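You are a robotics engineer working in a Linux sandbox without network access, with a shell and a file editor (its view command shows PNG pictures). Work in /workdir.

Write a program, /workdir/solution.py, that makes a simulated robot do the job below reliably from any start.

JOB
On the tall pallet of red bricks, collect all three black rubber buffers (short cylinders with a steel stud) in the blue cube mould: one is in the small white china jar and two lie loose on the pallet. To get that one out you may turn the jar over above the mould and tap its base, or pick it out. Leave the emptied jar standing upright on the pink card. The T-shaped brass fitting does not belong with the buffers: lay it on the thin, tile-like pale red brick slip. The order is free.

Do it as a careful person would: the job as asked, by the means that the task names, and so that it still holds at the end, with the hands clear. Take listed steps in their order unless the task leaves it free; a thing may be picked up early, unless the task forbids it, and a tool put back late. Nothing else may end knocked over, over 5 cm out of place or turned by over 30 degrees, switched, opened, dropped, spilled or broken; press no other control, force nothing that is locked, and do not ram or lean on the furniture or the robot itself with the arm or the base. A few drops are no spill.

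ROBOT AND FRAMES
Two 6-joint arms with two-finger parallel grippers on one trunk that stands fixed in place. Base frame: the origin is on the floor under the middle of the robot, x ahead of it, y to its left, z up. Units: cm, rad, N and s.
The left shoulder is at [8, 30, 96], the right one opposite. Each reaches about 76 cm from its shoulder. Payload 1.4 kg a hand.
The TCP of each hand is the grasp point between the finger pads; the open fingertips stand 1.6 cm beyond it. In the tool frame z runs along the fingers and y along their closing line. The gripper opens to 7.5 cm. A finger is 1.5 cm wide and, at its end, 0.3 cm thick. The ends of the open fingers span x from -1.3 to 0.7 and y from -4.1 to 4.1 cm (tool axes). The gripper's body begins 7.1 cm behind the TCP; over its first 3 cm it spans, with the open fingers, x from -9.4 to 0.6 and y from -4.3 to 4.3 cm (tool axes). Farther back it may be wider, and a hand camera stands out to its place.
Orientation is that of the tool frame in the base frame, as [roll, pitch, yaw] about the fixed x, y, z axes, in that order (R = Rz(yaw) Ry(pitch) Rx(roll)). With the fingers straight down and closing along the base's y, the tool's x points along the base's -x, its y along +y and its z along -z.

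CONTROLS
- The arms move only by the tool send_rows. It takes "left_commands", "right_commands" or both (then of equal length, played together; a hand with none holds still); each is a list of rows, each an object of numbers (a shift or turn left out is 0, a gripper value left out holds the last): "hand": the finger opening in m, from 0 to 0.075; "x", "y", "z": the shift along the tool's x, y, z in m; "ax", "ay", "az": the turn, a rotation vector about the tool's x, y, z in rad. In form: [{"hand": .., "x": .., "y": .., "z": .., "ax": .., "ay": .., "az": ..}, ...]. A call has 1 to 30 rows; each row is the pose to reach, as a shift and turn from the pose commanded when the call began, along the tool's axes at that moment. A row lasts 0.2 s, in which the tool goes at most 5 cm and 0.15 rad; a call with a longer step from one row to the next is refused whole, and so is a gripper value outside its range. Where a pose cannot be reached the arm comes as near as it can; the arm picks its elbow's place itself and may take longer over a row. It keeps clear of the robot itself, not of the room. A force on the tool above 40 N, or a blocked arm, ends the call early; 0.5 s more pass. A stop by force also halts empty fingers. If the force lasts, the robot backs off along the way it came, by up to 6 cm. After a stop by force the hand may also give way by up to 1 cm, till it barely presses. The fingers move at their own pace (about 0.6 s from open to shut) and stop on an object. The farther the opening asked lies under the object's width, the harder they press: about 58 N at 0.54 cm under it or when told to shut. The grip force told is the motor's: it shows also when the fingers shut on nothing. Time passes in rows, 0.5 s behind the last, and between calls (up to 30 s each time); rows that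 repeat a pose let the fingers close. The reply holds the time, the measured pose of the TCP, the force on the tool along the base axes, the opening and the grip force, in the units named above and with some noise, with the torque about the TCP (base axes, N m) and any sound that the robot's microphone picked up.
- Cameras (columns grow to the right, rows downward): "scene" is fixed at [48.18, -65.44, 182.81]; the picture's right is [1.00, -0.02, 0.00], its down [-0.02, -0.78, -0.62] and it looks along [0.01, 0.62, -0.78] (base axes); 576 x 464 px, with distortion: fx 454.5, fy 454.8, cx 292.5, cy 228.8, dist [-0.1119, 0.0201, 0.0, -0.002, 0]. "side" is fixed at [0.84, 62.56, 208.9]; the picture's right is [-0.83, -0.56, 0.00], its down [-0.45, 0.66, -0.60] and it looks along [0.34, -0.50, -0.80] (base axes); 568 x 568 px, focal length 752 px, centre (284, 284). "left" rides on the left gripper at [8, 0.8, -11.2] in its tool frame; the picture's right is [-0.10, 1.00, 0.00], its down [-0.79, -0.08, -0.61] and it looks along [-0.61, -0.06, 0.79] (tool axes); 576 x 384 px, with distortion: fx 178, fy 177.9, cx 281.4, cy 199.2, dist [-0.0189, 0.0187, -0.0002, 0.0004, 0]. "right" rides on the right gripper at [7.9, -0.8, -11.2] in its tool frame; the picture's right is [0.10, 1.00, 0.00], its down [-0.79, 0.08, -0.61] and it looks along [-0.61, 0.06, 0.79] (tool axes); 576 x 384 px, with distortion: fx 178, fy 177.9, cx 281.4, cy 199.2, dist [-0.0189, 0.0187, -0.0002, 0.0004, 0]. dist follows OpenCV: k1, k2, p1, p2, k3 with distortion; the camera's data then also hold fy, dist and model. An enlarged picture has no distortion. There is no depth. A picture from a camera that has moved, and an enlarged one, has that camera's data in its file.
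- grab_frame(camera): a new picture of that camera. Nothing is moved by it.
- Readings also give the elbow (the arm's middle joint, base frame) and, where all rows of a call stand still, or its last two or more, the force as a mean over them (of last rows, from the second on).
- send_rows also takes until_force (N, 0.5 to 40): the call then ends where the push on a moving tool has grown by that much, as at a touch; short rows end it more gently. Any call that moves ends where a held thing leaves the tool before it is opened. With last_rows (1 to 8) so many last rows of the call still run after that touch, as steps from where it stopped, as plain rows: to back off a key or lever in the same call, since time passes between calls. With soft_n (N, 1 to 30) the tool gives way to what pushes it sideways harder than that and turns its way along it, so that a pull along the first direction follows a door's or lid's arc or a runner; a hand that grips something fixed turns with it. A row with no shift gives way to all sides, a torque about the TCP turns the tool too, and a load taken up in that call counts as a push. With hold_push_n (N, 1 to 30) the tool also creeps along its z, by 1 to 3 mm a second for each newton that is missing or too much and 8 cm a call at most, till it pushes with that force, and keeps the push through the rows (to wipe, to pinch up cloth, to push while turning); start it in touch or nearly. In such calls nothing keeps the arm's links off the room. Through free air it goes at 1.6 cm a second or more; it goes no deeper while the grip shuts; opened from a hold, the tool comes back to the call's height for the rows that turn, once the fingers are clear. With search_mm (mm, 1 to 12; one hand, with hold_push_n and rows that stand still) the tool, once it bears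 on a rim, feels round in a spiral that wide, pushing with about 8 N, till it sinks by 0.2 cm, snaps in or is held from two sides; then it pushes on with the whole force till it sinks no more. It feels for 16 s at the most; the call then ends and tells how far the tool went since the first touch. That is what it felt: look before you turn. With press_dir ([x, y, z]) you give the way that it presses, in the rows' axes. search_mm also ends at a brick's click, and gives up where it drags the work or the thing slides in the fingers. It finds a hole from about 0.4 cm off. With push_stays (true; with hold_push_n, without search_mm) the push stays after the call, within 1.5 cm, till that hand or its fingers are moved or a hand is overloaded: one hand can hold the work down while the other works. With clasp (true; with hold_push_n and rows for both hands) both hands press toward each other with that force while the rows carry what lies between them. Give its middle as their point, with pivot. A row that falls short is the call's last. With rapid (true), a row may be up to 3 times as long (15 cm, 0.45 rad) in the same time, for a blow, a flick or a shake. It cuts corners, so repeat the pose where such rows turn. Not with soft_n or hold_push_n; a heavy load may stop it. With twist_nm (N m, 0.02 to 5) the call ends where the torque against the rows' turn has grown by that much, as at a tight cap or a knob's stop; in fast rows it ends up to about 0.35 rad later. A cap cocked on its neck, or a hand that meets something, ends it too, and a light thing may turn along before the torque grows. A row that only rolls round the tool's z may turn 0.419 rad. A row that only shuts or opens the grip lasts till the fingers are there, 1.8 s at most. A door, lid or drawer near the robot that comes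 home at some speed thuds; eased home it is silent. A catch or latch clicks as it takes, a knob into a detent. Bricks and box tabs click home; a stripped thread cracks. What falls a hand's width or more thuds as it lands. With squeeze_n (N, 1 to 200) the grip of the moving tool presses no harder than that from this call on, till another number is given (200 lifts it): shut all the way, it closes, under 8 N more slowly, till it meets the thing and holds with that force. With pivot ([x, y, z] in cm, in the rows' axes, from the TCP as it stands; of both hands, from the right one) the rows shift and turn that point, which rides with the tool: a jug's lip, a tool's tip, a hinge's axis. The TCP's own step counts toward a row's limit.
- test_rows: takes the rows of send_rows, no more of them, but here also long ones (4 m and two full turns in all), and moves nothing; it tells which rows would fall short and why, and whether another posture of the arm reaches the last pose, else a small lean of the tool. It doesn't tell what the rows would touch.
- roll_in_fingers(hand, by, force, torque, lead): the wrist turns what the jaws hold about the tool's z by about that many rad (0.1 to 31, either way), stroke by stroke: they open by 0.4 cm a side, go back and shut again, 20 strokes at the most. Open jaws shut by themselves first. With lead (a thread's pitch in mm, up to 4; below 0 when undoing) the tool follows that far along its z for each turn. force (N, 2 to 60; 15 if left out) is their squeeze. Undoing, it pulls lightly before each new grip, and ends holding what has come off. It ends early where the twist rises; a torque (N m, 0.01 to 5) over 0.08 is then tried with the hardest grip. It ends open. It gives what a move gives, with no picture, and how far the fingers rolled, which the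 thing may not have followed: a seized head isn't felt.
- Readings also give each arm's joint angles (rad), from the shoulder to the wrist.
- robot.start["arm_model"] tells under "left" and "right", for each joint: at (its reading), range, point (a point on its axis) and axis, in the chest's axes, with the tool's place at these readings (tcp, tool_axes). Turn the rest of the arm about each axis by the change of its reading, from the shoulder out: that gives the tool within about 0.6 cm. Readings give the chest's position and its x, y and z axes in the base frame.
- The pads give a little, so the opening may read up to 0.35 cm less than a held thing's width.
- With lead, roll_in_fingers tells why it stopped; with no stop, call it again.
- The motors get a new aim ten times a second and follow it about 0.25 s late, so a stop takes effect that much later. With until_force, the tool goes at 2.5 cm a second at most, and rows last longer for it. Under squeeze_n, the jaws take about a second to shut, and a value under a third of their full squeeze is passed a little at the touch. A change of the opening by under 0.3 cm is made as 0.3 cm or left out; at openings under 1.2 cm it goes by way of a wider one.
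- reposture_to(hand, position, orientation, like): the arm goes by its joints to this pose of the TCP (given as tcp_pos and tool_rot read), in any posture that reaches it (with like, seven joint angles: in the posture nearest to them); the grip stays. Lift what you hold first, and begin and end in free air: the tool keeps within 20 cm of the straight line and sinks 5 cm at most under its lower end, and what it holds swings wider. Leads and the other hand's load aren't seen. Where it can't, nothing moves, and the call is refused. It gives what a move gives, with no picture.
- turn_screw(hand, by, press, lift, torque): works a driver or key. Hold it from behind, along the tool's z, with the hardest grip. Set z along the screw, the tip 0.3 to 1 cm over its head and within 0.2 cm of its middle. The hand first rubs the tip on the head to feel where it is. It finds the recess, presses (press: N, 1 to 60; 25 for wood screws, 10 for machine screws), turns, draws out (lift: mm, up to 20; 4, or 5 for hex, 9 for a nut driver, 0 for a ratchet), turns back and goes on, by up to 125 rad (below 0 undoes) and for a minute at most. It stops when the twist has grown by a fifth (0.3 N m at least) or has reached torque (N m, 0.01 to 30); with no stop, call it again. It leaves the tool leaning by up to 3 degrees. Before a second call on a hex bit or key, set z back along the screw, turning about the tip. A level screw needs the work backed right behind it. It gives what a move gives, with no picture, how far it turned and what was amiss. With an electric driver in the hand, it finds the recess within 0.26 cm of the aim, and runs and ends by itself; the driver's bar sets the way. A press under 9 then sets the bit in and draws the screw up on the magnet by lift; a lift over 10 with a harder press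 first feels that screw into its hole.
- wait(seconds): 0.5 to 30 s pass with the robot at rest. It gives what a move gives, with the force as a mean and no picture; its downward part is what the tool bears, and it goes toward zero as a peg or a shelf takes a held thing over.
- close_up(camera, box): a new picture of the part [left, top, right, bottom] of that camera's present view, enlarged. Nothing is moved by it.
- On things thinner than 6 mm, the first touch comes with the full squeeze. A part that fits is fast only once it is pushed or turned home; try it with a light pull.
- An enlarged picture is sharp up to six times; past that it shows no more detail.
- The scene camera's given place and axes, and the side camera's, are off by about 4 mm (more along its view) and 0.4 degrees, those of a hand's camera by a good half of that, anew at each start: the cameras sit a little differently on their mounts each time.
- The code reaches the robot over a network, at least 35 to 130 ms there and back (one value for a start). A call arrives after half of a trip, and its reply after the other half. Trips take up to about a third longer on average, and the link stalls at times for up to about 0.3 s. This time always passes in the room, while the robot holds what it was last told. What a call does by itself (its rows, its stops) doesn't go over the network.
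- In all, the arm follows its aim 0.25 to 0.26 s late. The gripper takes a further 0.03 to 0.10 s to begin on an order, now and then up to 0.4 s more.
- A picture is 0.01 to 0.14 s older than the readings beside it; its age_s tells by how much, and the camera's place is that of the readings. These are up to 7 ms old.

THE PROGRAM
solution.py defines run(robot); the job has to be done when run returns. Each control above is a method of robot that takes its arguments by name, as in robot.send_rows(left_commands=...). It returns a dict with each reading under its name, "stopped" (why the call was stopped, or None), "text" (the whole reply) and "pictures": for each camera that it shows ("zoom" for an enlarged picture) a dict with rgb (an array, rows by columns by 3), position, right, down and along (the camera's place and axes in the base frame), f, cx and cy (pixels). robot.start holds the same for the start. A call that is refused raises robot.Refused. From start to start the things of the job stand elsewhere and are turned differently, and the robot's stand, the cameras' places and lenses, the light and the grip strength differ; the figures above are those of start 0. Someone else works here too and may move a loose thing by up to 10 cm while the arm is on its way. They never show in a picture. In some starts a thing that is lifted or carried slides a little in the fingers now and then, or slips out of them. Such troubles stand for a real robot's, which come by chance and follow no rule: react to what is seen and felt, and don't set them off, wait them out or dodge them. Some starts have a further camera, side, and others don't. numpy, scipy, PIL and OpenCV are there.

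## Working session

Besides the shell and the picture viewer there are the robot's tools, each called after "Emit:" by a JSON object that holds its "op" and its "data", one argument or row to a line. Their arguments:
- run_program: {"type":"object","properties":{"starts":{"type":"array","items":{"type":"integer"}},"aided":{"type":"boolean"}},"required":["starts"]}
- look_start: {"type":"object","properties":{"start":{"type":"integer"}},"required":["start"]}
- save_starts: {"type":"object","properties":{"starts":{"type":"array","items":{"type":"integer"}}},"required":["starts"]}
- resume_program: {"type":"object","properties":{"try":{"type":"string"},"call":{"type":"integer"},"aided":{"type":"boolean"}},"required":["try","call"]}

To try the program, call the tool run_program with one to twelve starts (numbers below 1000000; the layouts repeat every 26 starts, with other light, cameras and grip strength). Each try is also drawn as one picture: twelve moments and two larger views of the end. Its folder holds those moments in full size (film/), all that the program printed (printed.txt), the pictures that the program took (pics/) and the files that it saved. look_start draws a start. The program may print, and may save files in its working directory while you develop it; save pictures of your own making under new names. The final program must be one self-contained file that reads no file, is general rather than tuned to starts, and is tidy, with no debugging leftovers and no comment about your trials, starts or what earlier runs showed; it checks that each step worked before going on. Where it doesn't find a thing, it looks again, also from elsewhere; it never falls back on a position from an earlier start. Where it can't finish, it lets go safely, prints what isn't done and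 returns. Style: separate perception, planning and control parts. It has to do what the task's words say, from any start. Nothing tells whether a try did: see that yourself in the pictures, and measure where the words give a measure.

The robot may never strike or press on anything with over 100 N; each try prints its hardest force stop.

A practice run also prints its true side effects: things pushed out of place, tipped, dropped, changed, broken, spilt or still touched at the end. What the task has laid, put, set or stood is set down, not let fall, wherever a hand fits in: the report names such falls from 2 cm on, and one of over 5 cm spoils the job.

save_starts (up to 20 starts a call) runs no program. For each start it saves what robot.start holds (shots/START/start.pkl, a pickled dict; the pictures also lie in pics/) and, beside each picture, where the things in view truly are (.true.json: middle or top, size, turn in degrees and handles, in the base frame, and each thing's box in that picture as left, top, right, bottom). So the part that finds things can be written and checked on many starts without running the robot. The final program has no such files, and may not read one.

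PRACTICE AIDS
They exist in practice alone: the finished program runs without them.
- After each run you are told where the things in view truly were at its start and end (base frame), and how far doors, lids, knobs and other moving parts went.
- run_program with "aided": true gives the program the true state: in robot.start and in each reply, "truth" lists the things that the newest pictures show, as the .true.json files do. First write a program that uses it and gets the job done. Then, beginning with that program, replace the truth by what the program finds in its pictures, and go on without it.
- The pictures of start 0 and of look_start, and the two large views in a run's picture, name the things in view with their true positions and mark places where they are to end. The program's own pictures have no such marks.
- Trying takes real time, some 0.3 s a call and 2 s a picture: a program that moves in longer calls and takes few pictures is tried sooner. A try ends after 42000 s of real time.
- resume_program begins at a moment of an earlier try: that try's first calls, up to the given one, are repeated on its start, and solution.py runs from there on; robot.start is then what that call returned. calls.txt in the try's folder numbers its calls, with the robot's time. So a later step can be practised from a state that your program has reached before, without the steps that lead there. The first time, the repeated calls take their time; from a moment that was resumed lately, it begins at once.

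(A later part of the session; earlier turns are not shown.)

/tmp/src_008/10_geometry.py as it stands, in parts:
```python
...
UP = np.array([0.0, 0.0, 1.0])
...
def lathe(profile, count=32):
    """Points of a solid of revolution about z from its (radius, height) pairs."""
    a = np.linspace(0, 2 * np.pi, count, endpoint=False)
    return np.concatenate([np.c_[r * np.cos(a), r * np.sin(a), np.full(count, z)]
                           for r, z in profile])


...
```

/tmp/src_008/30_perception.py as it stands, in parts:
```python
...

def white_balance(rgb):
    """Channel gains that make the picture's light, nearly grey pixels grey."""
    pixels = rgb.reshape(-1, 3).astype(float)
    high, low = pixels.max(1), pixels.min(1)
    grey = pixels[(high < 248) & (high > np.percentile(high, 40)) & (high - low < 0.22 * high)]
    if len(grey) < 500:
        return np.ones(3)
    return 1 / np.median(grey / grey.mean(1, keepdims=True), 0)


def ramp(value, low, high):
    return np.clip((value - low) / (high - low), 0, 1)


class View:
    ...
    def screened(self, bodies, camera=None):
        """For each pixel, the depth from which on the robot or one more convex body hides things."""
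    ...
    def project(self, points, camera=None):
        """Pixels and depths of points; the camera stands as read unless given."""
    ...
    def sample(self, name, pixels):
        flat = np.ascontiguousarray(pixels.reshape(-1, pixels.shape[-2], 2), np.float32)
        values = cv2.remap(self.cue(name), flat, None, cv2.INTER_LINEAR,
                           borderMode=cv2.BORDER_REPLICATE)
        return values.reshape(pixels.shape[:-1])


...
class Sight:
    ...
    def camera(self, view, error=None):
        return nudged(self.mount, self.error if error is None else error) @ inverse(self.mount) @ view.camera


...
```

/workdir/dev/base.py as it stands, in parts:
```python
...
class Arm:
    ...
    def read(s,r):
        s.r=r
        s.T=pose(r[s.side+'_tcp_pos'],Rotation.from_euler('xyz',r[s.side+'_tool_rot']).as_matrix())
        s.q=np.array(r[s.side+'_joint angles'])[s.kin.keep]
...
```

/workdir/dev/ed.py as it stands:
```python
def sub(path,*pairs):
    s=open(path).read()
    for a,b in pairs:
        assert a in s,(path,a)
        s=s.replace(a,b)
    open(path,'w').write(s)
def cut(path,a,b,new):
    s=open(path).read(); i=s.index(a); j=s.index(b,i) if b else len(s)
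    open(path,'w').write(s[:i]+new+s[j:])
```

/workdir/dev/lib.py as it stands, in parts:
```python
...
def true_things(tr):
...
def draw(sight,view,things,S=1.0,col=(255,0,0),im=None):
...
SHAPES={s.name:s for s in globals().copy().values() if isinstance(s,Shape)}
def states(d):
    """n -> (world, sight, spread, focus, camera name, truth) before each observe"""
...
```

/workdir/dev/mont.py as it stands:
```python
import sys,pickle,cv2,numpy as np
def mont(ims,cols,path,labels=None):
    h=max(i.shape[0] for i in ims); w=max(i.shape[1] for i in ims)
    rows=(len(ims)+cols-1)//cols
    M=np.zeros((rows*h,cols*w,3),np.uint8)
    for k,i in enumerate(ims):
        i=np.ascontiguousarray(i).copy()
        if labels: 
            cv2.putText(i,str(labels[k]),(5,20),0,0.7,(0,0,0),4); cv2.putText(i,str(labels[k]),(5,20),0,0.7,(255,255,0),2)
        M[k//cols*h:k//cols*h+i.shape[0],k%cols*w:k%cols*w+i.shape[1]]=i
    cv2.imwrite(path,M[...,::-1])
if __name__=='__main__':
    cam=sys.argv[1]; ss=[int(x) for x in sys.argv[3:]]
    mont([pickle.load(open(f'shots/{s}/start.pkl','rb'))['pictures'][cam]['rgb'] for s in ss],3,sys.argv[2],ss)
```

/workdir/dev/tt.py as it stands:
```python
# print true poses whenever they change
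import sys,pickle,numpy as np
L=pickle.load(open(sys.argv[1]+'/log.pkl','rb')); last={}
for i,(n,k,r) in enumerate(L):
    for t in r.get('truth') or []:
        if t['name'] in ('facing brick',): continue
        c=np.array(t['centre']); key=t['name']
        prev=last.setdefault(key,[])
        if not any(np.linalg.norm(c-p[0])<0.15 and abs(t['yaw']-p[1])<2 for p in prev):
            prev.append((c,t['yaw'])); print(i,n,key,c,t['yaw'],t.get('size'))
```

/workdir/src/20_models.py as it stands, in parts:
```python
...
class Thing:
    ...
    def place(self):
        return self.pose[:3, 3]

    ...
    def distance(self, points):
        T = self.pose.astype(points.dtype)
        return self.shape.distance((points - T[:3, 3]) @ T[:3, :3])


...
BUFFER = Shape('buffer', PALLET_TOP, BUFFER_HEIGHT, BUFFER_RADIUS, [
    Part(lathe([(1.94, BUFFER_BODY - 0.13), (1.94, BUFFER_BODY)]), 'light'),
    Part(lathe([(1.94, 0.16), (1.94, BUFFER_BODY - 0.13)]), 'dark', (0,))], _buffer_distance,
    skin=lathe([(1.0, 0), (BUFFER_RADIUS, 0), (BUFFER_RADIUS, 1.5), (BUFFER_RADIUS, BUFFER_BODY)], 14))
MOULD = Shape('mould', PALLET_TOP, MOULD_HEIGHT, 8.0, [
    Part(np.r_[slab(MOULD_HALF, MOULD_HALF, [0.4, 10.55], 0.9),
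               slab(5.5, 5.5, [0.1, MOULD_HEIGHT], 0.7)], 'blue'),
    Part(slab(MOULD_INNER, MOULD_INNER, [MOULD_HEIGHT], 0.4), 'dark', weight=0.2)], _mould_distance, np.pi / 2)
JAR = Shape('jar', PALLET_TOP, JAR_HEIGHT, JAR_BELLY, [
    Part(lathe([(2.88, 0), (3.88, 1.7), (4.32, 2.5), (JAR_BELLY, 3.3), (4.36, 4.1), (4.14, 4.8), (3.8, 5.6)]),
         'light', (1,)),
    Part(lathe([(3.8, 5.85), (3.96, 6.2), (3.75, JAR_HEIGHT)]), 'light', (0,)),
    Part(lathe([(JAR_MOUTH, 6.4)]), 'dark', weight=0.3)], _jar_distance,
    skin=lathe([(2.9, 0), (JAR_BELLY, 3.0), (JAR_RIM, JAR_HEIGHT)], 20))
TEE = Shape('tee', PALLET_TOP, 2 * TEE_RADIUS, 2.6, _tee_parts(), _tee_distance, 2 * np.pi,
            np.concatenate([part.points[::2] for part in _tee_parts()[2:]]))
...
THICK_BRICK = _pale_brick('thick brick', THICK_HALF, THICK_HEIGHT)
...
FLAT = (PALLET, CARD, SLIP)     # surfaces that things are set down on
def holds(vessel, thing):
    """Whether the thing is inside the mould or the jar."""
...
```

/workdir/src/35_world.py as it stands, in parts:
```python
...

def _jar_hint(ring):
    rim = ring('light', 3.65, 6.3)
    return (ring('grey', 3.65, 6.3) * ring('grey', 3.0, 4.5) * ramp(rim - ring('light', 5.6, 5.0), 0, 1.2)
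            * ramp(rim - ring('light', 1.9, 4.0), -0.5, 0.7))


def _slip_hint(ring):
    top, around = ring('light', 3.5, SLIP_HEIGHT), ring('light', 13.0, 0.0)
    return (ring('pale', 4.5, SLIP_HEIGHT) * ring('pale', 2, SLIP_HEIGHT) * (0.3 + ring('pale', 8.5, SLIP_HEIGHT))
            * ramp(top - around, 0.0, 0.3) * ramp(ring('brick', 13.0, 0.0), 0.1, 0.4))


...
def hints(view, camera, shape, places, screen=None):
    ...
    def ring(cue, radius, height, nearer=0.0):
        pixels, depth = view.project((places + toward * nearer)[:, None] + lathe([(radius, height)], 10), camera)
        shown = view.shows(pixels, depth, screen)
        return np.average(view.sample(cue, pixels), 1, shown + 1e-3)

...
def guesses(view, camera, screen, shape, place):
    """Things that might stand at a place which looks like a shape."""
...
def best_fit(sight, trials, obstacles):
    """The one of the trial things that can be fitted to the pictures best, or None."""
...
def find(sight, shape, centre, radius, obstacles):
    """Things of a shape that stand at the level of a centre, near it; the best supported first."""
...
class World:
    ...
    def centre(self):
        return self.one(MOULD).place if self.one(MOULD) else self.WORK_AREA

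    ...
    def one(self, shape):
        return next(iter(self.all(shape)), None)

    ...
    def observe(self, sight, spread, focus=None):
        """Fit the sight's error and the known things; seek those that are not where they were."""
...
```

```bash
cd /workdir && cat > /tmp/e2.py <<'E'
exec(open('/workdir/dev/ed.py').read())
cut('src/30_perception.py','def white_balance','def ramp','''def white_balance(rgb):
    """Channel gains that make the commonest light, nearly grey colour of a picture grey."""
    pixels = cv2.blur(rgb, (5, 5)).reshape(-1, 3)[::3] + 1.0
    tints = np.log(pixels / pixels[:, 1:2])
    weights = pixels.min(1) ** 2 * (pixels.max(1) < 249)
    tint = np.zeros(3)
    for width in (0.15, 0.12, 0.09, 0.06, 0.05, 0.05):
        tint = np.average(tints, 0, weights * np.exp(-0.5 * ((tints - tint) ** 2).sum(1) / width ** 2) + 1e-9)
    return np.exp(tint.mean() - tint)


''')
cut('src/35_world.py','def _jar_hint','def _slip_hint','''def _jar_hint(ring):
    rim = ring('light', 3.65, 6.3)
    apart = ramp(rim - ring('light', 5.6, 5.0), 0, 1.2) + 0.5 * (1 - ring('grey', 5.6, 5.0))
    return (ring('grey', 3.65, 6.3) * ring('grey', 3.0, 4.5) * np.minimum(apart, 1) * ramp(rim, 3.9, 4.6)
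            * ramp(rim - ring('light', 1.9, 4.0), -0.5, 0.4))


''')
E
python /tmp/e2.py; cat > dev/d3.py <<'E'
# detection test on logged wide looks: d3.py shape run run ...
exec(open('/workdir/dev/lib.py').read())
shape=SHAPES[sys.argv[1]]; sup=[]
for d in sys.argv[2:]:
    S=states(d); o=[]
    for n in S:
        W,s,sp,f=S[n]()
        if f is not None or not W.things: continue
        W.observe(s,sp)
        T=[t for t in true_things(s.truth) if t.shape is shape and not (W.one(MOULD) and holds(W.one(MOULD),t)) and not(W.one(JAR) and holds(W.one(JAR),t))]
        W.things=[t for t in W.things if t.shape is not shape and not (shape is JAR and t.shape is BUFFER)]
        F=find(s,shape,np.r_[W.centre[:2],T[0].place[2] if T and shape is TEE else shape.level],44.0,W.solids); r=[]
        for t in T:
            m=[x for x in F if np.linalg.norm(x.place-t.place)<2.5]
            if m: r.append('%.2f'%m[0].support); F=[x for x in F if x not in m]; sup.append(m[0].support)
            else:
                b=best_fit(s,guesses(s.views[0],s.camera(s.views[0]),s.views[0].screen,shape,t.place),W.solids)
                if b and b.seen>0.5: r.append('MISS%d(%.1f/%.2f)'%(n,b.seen,b.support))
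        r+=['FALSE%d(%s%.2f)'%(n,x.shape.name if x.shape is not shape else '',x.support) for x in F if x.shape is not THICK_BRICK]
        if r: o.append(s.cam[:2]+':'+','.join(r))
    print(d,' '.join(o))
print(len(sup),np.percentile(sup,[5,25,50]))
E
python dev/d3.py jar 009_start18 009_start20 009_start1 > /tmp/o1 & python dev/d3.py jar 009_start21 009_start24 009_start9 >/tmp/o2; wait; cat /tmp/o1 /tmp/o2
```

```text
009_start18 le:MISS2(0.8/0.63) ri:0.81 si:MISS6(0.5/0.37) ri:0.81 le:MISS11(0.9/0.70) sc:MISS33(0.8/0.90) le:MISS34(0.8/0.71) ri:0.90 si:MISS38(0.6/0.44) ri:0.98 le:MISS43(1.0/0.70)
009_start20 le:MISS2(1.0/0.64) ri:0.96 sc:MISS33(0.6/0.31) le:MISS34(1.0/0.78) si:MISS38(1.0/0.68) le:MISS43(1.0/0.77)
009_start1 le:MISS2(0.8/0.83) ri:0.93 sc:0.92 le:0.74 ri:0.91
9 [0.76 0.81 0.91]
009_start21 le:MISS2(1.0/0.83) ri:0.97 sc:MISS37(0.7/0.53) le:MISS38(0.9/0.65)
009_start24 ri:MISS4(1.0/0.81) ri:MISS15(0.7/0.40) ri:MISS20(0.8/0.88) ri:MISS47(0.5/1.00) sc:0.96 le:MISS50(0.6/0.48) ri:MISS52(1.0/0.89) sc:0.96 le:MISS55(0.6/0.50) ri:MISS57(1.0/0.89)
009_start9 le:MISS2(0.7/0.79) ri:0.96 sc:0.73 le:MISS37(1.0/0.71) ri:0.95
6 [0.78 0.95 0.96]
```

```bash
cd /workdir && cat > /tmp/t.py <<'E'
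exec(open('/workdir/dev/lib.py').read())
ims=[]
for d,ns in (('009_start24',(4,52)),('009_start18',(11,33)),('009_start21',(2,)),('009_start20',(34,))):
  S=states(d)
  for n in ns:
    W,s,sp,f=S[n](); W.observe(s,sp); v=s.views[0]; cam=s.camera(v)
    J=[t for t in true_things(s.truth) if t.shape is JAR][0]
    W.things=[t for t in W.things if t.shape not in (JAR,BUFFER)]
    J=best_fit(s,[J],W.solids)
    def ring(cue,radius,height,nearer=0):
        px,d=v.project(J.place+lathe([(radius,height)],10),cam); return v.sample(cue,px[None])[0].mean()
    scr=v.screened([o.hull for o in W.things if o.shape not in FLAT],cam)
    g=np.stack(np.meshgrid(np.arange(-44,44.),np.arange(-44,44.),[0.]),-1).reshape(-1,3)+W.centre; H=hints(v,cam,JAR,g,scr)
    print(d,n,'grey %.2f %.2f %.2f'%(ring('grey',3.65,6.3),ring('grey',3,4.5),ring('grey',5.6,5)),'rim %.2f out %.2f in %.2f'%(ring('light',3.65,6.3),ring('light',5.6,5),ring('light',1.9,4)),'hint',hints(v,cam,JAR,J.place[None],scr),'max',H.max().round(2),g[H.argmax()],J.place,[round(float(o.distance(J.place[None]+UP*3.2)[0]),1) for o in W.solids])
    im=draw(s,v,[]); px=v.project(g[H>0.12]+UP*6.3,cam)[0]
    for p in px: cv2.circle(im,(int(p[0]),int(p[1])),1,(255,0,255),-1)
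    ims.append(im[::-1,::-1] if s.cam in('left','right') else im)
mont(ims,2,'v/a.png')
E
python /tmp/t.py
```

```text
009_start24 4 grey 0.81 1.00 0.41 rim 5.11 out 4.63 in 5.09 hint [0.32] max 0.49 [ 52.65 -39.44  94.5 ] [66.97 -9.8  94.5 ] [9.5, 14.4, 11.3, 7.0, 26.2, 3.2, 6.8]
009_start24 52 grey 0.94 1.00 0.44 rim 5.06 out 4.72 in 4.91 hint [0.39] max 0.48 [38.49 28.49 94.5 ] [ 63.2  -11.76  94.5 ] [8.7, 16.8, 14.4, 7.7, 22.0, 3.2, 10.5]
009_start18 11 grey 0.81 1.00 0.43 rim 4.95 out 4.66 in 4.87 hint [0.28] max 0.4 [ 44.1  -15.78  94.5 ] [ 47.4  -19.95  94.5 ] [14.5, 14.6, 11.7, 10.0, 27.7, 3.2, 6.2]
009_start18 33 grey 1.00 0.97 0.54 rim 5.24 out 4.95 in 4.81 hint [0.39] max 0.47 [ 7.52 27.97 94.5 ] [ 47.37 -19.61  94.5 ] [13.9, 14.4, 11.4, 10.1, 19.1, 3.2, 5.9]
009_start21 2 grey 0.93 1.00 0.47 rim 5.11 out 4.56 in 4.83 hint [0.58] max 0.78 [68.  37.  94.5] [46.82 -7.28 94.5 ] [14.4, 11.1, 20.9, 29.1, 3.2]
009_start20 34 grey 0.98 1.00 0.60 rim 5.32 out 4.89 in 5.25 hint [0.34] max 0.7 [65.2  35.54 94.5 ] [ 40.4  -26.46  94.7 ] [28.1, 12.5, 25.2, 3.2, 39.5, 3.4, 8.4]
```

View /workdir/v/a.png

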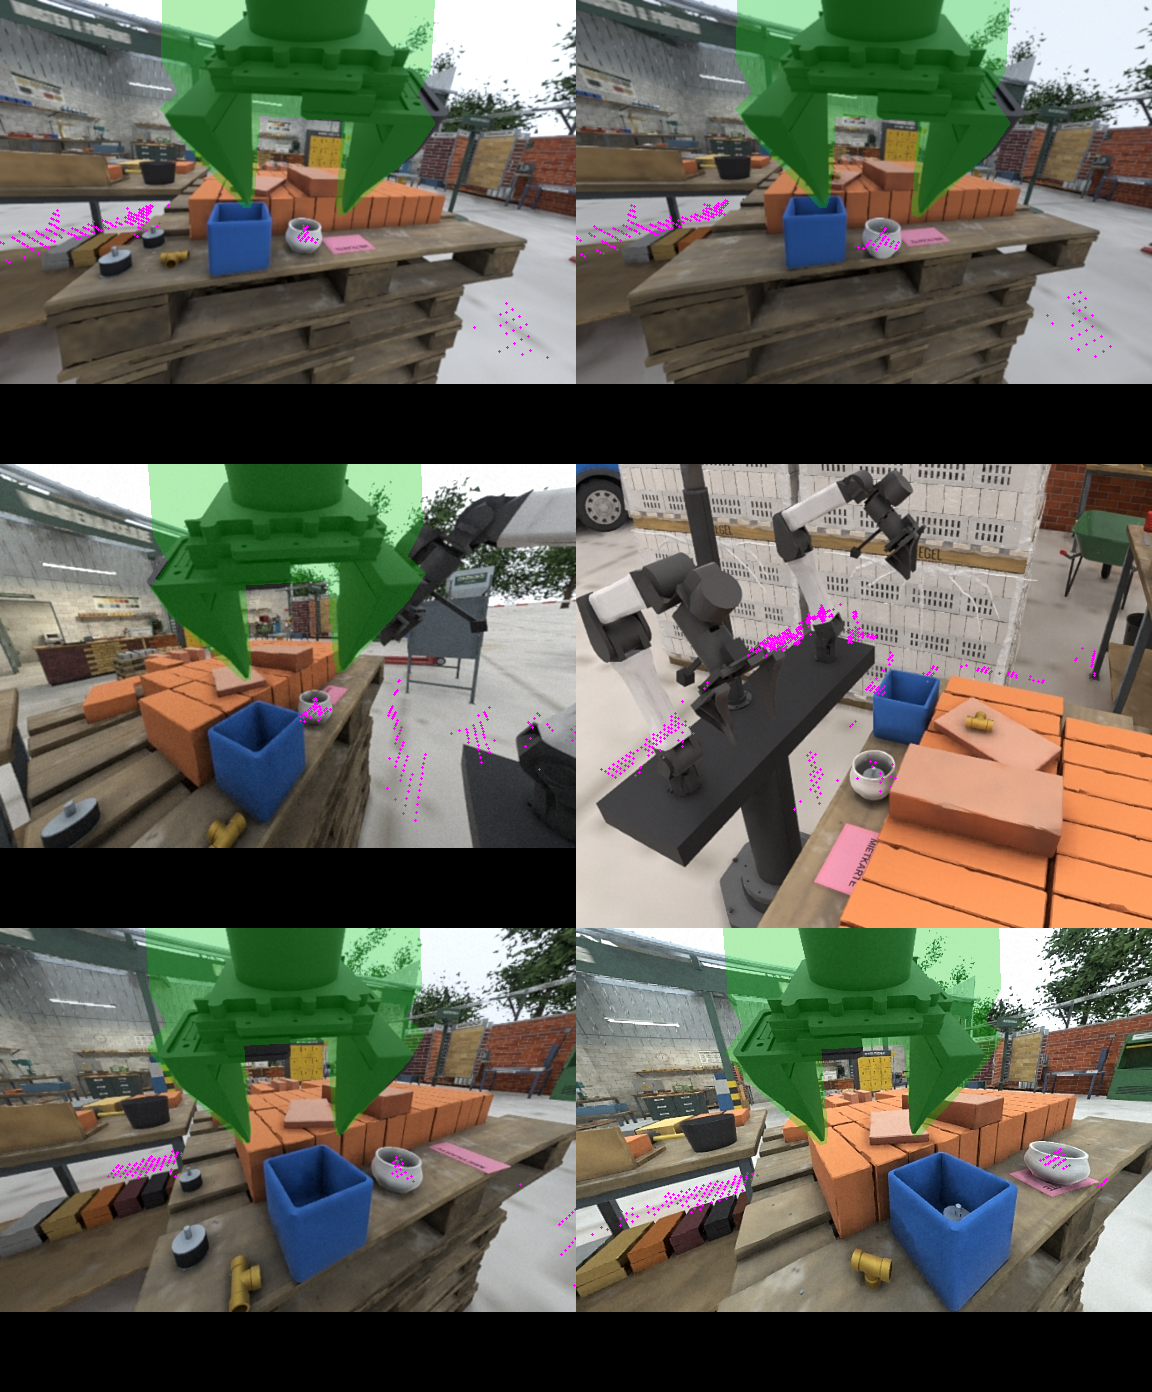

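```bash
cd /workdir && grep "^#\|choose\|lacking\|held\|release" runs/009_start24/trace.txt | sed -n '/choose tee/,$p' | cut -c1-200 | sed -n '1,13p;22,34p'; echo; cut -c1-200 runs/009_start1/trace.txt | sed -n '/choose tee/,$p' | head -32;  python dev/tt.py runs/009_start1 | grep "tee\|mould"; python dev/tt.py runs/009_start20 | grep -B2 -A2 "mould" | tail -12
```

```text
choose tee [48.47 11.85 94.5 ] left 3 cost 5.2 [-4.98 43.8   0.6 ]
#33 look l tcp [ 47.5  12.1 105.3] err [ 0.1  0.2  0.3  1.5 -0.4 -1.1] mou:0.7/0.87 sli:0.3/0.59 thi:0.2/0.81 *tee:1.0/0.97 [48.53 11.71 94.5 ]
#34 look l tcp [47.7 11.7 99.1] err [ 0.1  0.3  0.1  1.4 -0.1 -1.1] mou:0.4/0.95 *tee:1.0/0.85 [48.55 11.67 94.5 ]
#35 look l tcp [47.6 11.7 96.6] err [ 0.   0.3  0.1  1.2 -1.8 -1. ] *tee:1.0/0.97 [48.56 11.65 94.5 ]
release cost 4.9 [ -5.1    0.06  54.47  27.73 -40.07   0.     0.7    0.07]
held [-0.47 -0.14  0.6   2.22  0.16 -1.27] 3.26
#36 look l tcp [ 68.1   9.5 114.7] err [ 0.6  0.5 -0.3  1.4 -0.  -0.5] *sli:0.9/0.87 thi:0.3/0.56 [ 76.79   9.91 105.7 ]
release cost 4.6 [ -4.3    0.02  51.35  27.28 -38.08   0.     0.64   0.01]
held [-0.44 -0.02  0.63 -0.83 -1.41 -0.53] 3.26
#37 look l tcp [ 69.5   8.  111.9] err [ 0.4 -0.  -0.2  1.6 -0.  -1.2] *sli:0.7/0.98 thi:0.3/0.78 [ 76.91  10.01 105.7 ]
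at release, off [-0.14 -0.03 -0.13] 3.26
#38 look l tcp [ 66.1   9.2 117.7] err [ 0.2 -0.3  0.1  1.2  0.6 -0.2] sli:0.8/0.63 thi:0.3/0.43 *tee:1.0/0.95 [ 71.67   7.75 107.5 ]
choose jar [ 65.06 -10.3   94.5 ] right 0 cost 2.4 [ 1.66 65.36  0.03]
#43 look r tcp [ 64.8 -14.3 110.6] err [-0.   0.5  0.5 -0.7 -2.8 -0.4] sli:0.5/0.85 thi:0.5/0.71 car:0.6/0.97 tee:1.0/0.99 *jar:0.6/0.92 [ 63.41 -11.22  94.5 ]
choose jar [ 63.41 -11.22  94.5 ] right 0 cost 2.6 [-1.97 67.07  0.02]
#44 look r tcp [ 64.1 -14.8 109.5] err [ 0.1  0.5  0.6 -0.8 -2.1 -0.2] mou:0.1/0.88 sli:0.5/0.85 thi:0.5/0.69 car:1.0/1.00 tee:1.0/1.00 *jar:0.7/0.94 [ 63.54 -11.11  94.5 ]
#45 look r tcp [ 63.9 -14.9 104.5] err [ 0.2  0.3  0.6 -0.9 -2.  -0.4] mou:0.1/0.88 sli:0.3/1.00 thi:0.1/1.00 car:0.9/0.98 tee:1.0/0.14 *jar:1.0/0.96 [ 63.62 -11.07  94.5 ]
#46 look r tcp [ 63.9 -14.8 101.1] err [ 0.2  0.3  0.7 -1.2 -1.7 -0.5] mou:0.2/1.00 sli:0.2/0.85 thi:0.1/1.00 car:1.0/0.98 tee:0.5/0.00 *jar:0.9/0.94 [ 63.66 -11.04  94.5 ]
release cost 1076.0 [  2.    0.3 -13.8   0.    0.    0.    0.    1. ]
release cost 1076.0 [  2.    0.3 -13.8   0.    0.    0.    0.    1. ]
release cost 1076.0 [  2.    0.3 -13.8   0.    0.    0.    0.    1. ]
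held [ 0.37 -0.41 -0.43 -1.15 -0.44 -1.18] 0.54
#47 look r tcp [ 63.5 -14.7 102.9] err [ 0.3  0.5  0.5 -1.1 -1.3 -0. ] mou:0.2/1.00 sli:0.3/0.95 thi:0.1/1.00 car:1.0/0.98 tee:0.9/0.01 
#48 look r tcp [ 63.3 -15.3 109.7] err [ 0.   0.2  0.7 -0.6 -2.2 -0.2] mou:0.1/0.76 sli:0.5/0.98 thi:0.5/0.70 car:0.9/1.00 tee:1.0/0.97 *jar:0.7/0.92 [ 62.8  -11.87  94.5 ]
#49 overview None None mou:1.0/0.85 sli:0.9/0.99 thi:1.0/0.85 car:1.0/1.00 buf:0.5/0.73 buf:0.1/0.75 buf:0.6/0.24 tee:1.0/0.00 jar:1.0/0.98 
#50 look l tcp [ 39.8  19.9 116.2] err [-0.5  0.4  0.4  0.5 -0.5 -1. ] mou:0.9/0.94 sli:0.9/0.78 thi:0.8/0.71 tee:1.0/0.77 jar:0.3/0.32 

choose tee [49.83 12.6  94.5 ] left 3 cost 12.0 [ 9.84 49.07  0.82]
   send 103 t=200.4 rows 10 l aim-read [-0.16 -0.09 -0.79  0.55  0.87 -0.38] F [2.1, -1.1, 3.7] w 5.8 0.1   
      miss [ 0.05  0.3   0.04 -0.23 -0.53 -0.17]
#31 look l tcp [ 49.   12.6 105.9] err [-1.1  0.5 -0.3  4.1  3.  -4.2] mou:0.9/1.00 sli:0.2/0.79 car:0.2/1.00 *tee:1.0/0.99 jar:0.5/0.65 [49.82 12.6  94.5 ]
refined 5.1 [-0.07 48.89  0.  ]
   send 106 t=203.5 rows 9 l aim-read [-0.1  -0.17 -0.68  0.07  0.56  0.18] F [1.2, 1.0, 2.2] w 5.8 0.1   
      miss [-0.23 -0.04 -0.12  0.43  0.21 -0.11]
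#32 look l tcp [48.9 12.3 99.2] err [-1.2  0.7 -0.4  4.6  1.7 -4.1] mou:0.7/0.93 car:0.2/1.00 *tee:1.0/0.99 jar:0.4/0.49 [49.82 12.55 94.5 ]
   send 109 t=205.3 rows 5 l aim-read [-1.15  0.52 -2.66  2.17  4.43  0.01] F [-0.7, 0.2, 6.4] w 5.79 0.0   
      miss [ 1.09 -0.51  1.97 -2.72 -3.6  -0.23]
SETBACK pick something is in the way
   send 110 t=208.8 rows 15 l aim-read [ 0.13 -0.03 -0.16  0.26  0.25 -0.01] F [-5.6, 3.5, -4.2] w 5.8 0.0   
      miss [-0.53  0.09 -1.66  2.27  2.3  -0.13]
   send 111 t=210.1 rows 3 l aim-read [ 0.01  0.13  0.84 -0.89 -1.25  0.29] F [6.0, -3.2, 1.4] w 5.8 0.1   
      miss [ 0.2  -0.04  0.01 -0.35  0.19  0.05]
SETBACK transfer the tee is not in its place
choose tee [49.82 12.55 94.5 ] left 3 cost 13.3 [-0.67 47.9   0.38]
   send 112 t=226.3 rows 8 l aim-read [ 0.05  0.09 -0.7   0.53  1.12 -0.18] F [-2.9, 1.3, -0.7] w 5.8 0.0   
      miss [-0.27  0.21 -0.12  0.1  -0.2   0.07]
#33 look l tcp [ 48.6  12.2 105.3] err [-1.4  0.6 -0.3  3.9  2.7 -4.3] mou:0.9/0.88 sli:0.1/0.78 car:0.3/1.00 *tee:1.0/0.99 jar:0.5/0.58 [49.64 12.74 94.5 ]
refined 3.9 [ 2.24 37.12  0.  ]
   send 115 t=230.4 rows 14 l aim-read [ 0.01  0.03  0.36 -0.57 -0.72  0.06] F [4.4, -3.4, 1.6] w 5.8 0.0   
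      miss [ 0.15 -0.01 -0.1   0.07  0.33  0.19]
#34 look l tcp [49.1 12.3 99.4] err [-1.4  0.6 -0.3  3.2  2.4 -4.9] mou:0.7/1.00 car:0.3/0.95 *tee:1.0/0.95 jar:0.4/0.60 [49.58 12.74 94.5 ]
   send 118 t=232.3 rows 5 l aim-read [-0.01 -0.16 -0.65  0.3   0.11 -0.03] F [0.7, 0.3, 1.5] w 5.8 0.0   
      miss [-0.01  0.04  0.22 -0.1  -0.13  0.13]
#35 look l tcp [49.  12.4 96.7] err [-1.4  0.7 -0.2  3.6  1.9 -4.6] mou:0.7/0.95 car:0.2/1.00 *tee:1.0/0.99 jar:0.3/0.45 [49.58 12.66 94.5 ]
at grip, off [0.08 0.24 0.28]
   send 121 t=233.4 rows 1 l aim-read [ 0.03 -0.51 -0.4  -0.16  0.63 -0.93] F [-5.7, 3.3, -2.1] w 5.79 0.0   
      miss [ 0.01  0.17  0.18  0.07 -0.63  0.27]
corrected, off [0.01 0.17 0.18]
   send 122 t=235.1 rows 2 l aim-read [ 0.07 -0.27 -0.37  0.19  0.18 -0.38] F [-1.2, 0.2, 0.5] w 3.29 40.9   
0 start empty cube mould [51.9 -0.6 99.9] -18.0 [11.6, 11.6, 10.8]
0 start brass tee [49.9 11.4 95.5] 166.0 [4.7, 3.4, 2.1]
139 send_rows empty cube mould [52.4 -1.  99.9] -20.0 [11.6, 11.6, 10.8]
156 send_rows brass tee [ 49.8  11.3 103.9] 166.0 [4.7, 3.4, 2.1]
157 send_rows brass tee [ 65.4  -7.8 114.2] -151.0 [4.7, 3.4, 2.1]
161 send_rows brass tee [ 64.6  -7.3 114.5] 161.0 [4.7, 3.4, 2.1]
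165 send_rows brass tee [ 66.   -7.  111.8] 161.0 [4.7, 3.4, 2.1]
169 send_rows brass tee [ 66.5  -7.2 109.9] 160.0 [4.7, 3.4, 2.1]
171 send_rows brass tee [ 67.4  -8.  108.5] 158.0 [4.7, 3.4, 2.1]
0 start rubber buffer [38.3 25.2 96.9] -131.0 [3.9, 3.9, 4.8]
0 start rubber buffer [47.1 22.8 96.9] 180.0 [3.9, 3.9, 4.8]
--
124 send_rows rubber buffer [39.9  7.2 97.7] 159.0 [3.9, 3.9, 4.8]
138 send_rows rubber buffer [44.3  6.1 97.7] 63.0 [3.9, 3.9, 4.8]
138 send_rows empty cube mould [41.7  4.4 99.9] 92.0 [11.6, 11.6, 10.8]
138 send_rows rubber buffer [41.4  2.  97.7] -131.0 [3.9, 3.9, 4.8]
138 send_rows rubber buffer [39.9  6.7 97.7] 160.0 [3.9, 3.9, 4.8]
142 send_rows rubber buffer [44.4  5.7 97.7] 63.0 [3.9, 3.9, 4.8]
142 send_rows empty cube mould [41.8  4.  99.9] 92.0 [11.6, 11.6, 10.8]
142 send_rows rubber buffer [41.5  1.6 97.7] -131.0 [3.9, 3.9, 4.8]
142 send_rows rubber buffer [40.   6.3 97.7] 160.0 [3.9, 3.9, 4.8]
```

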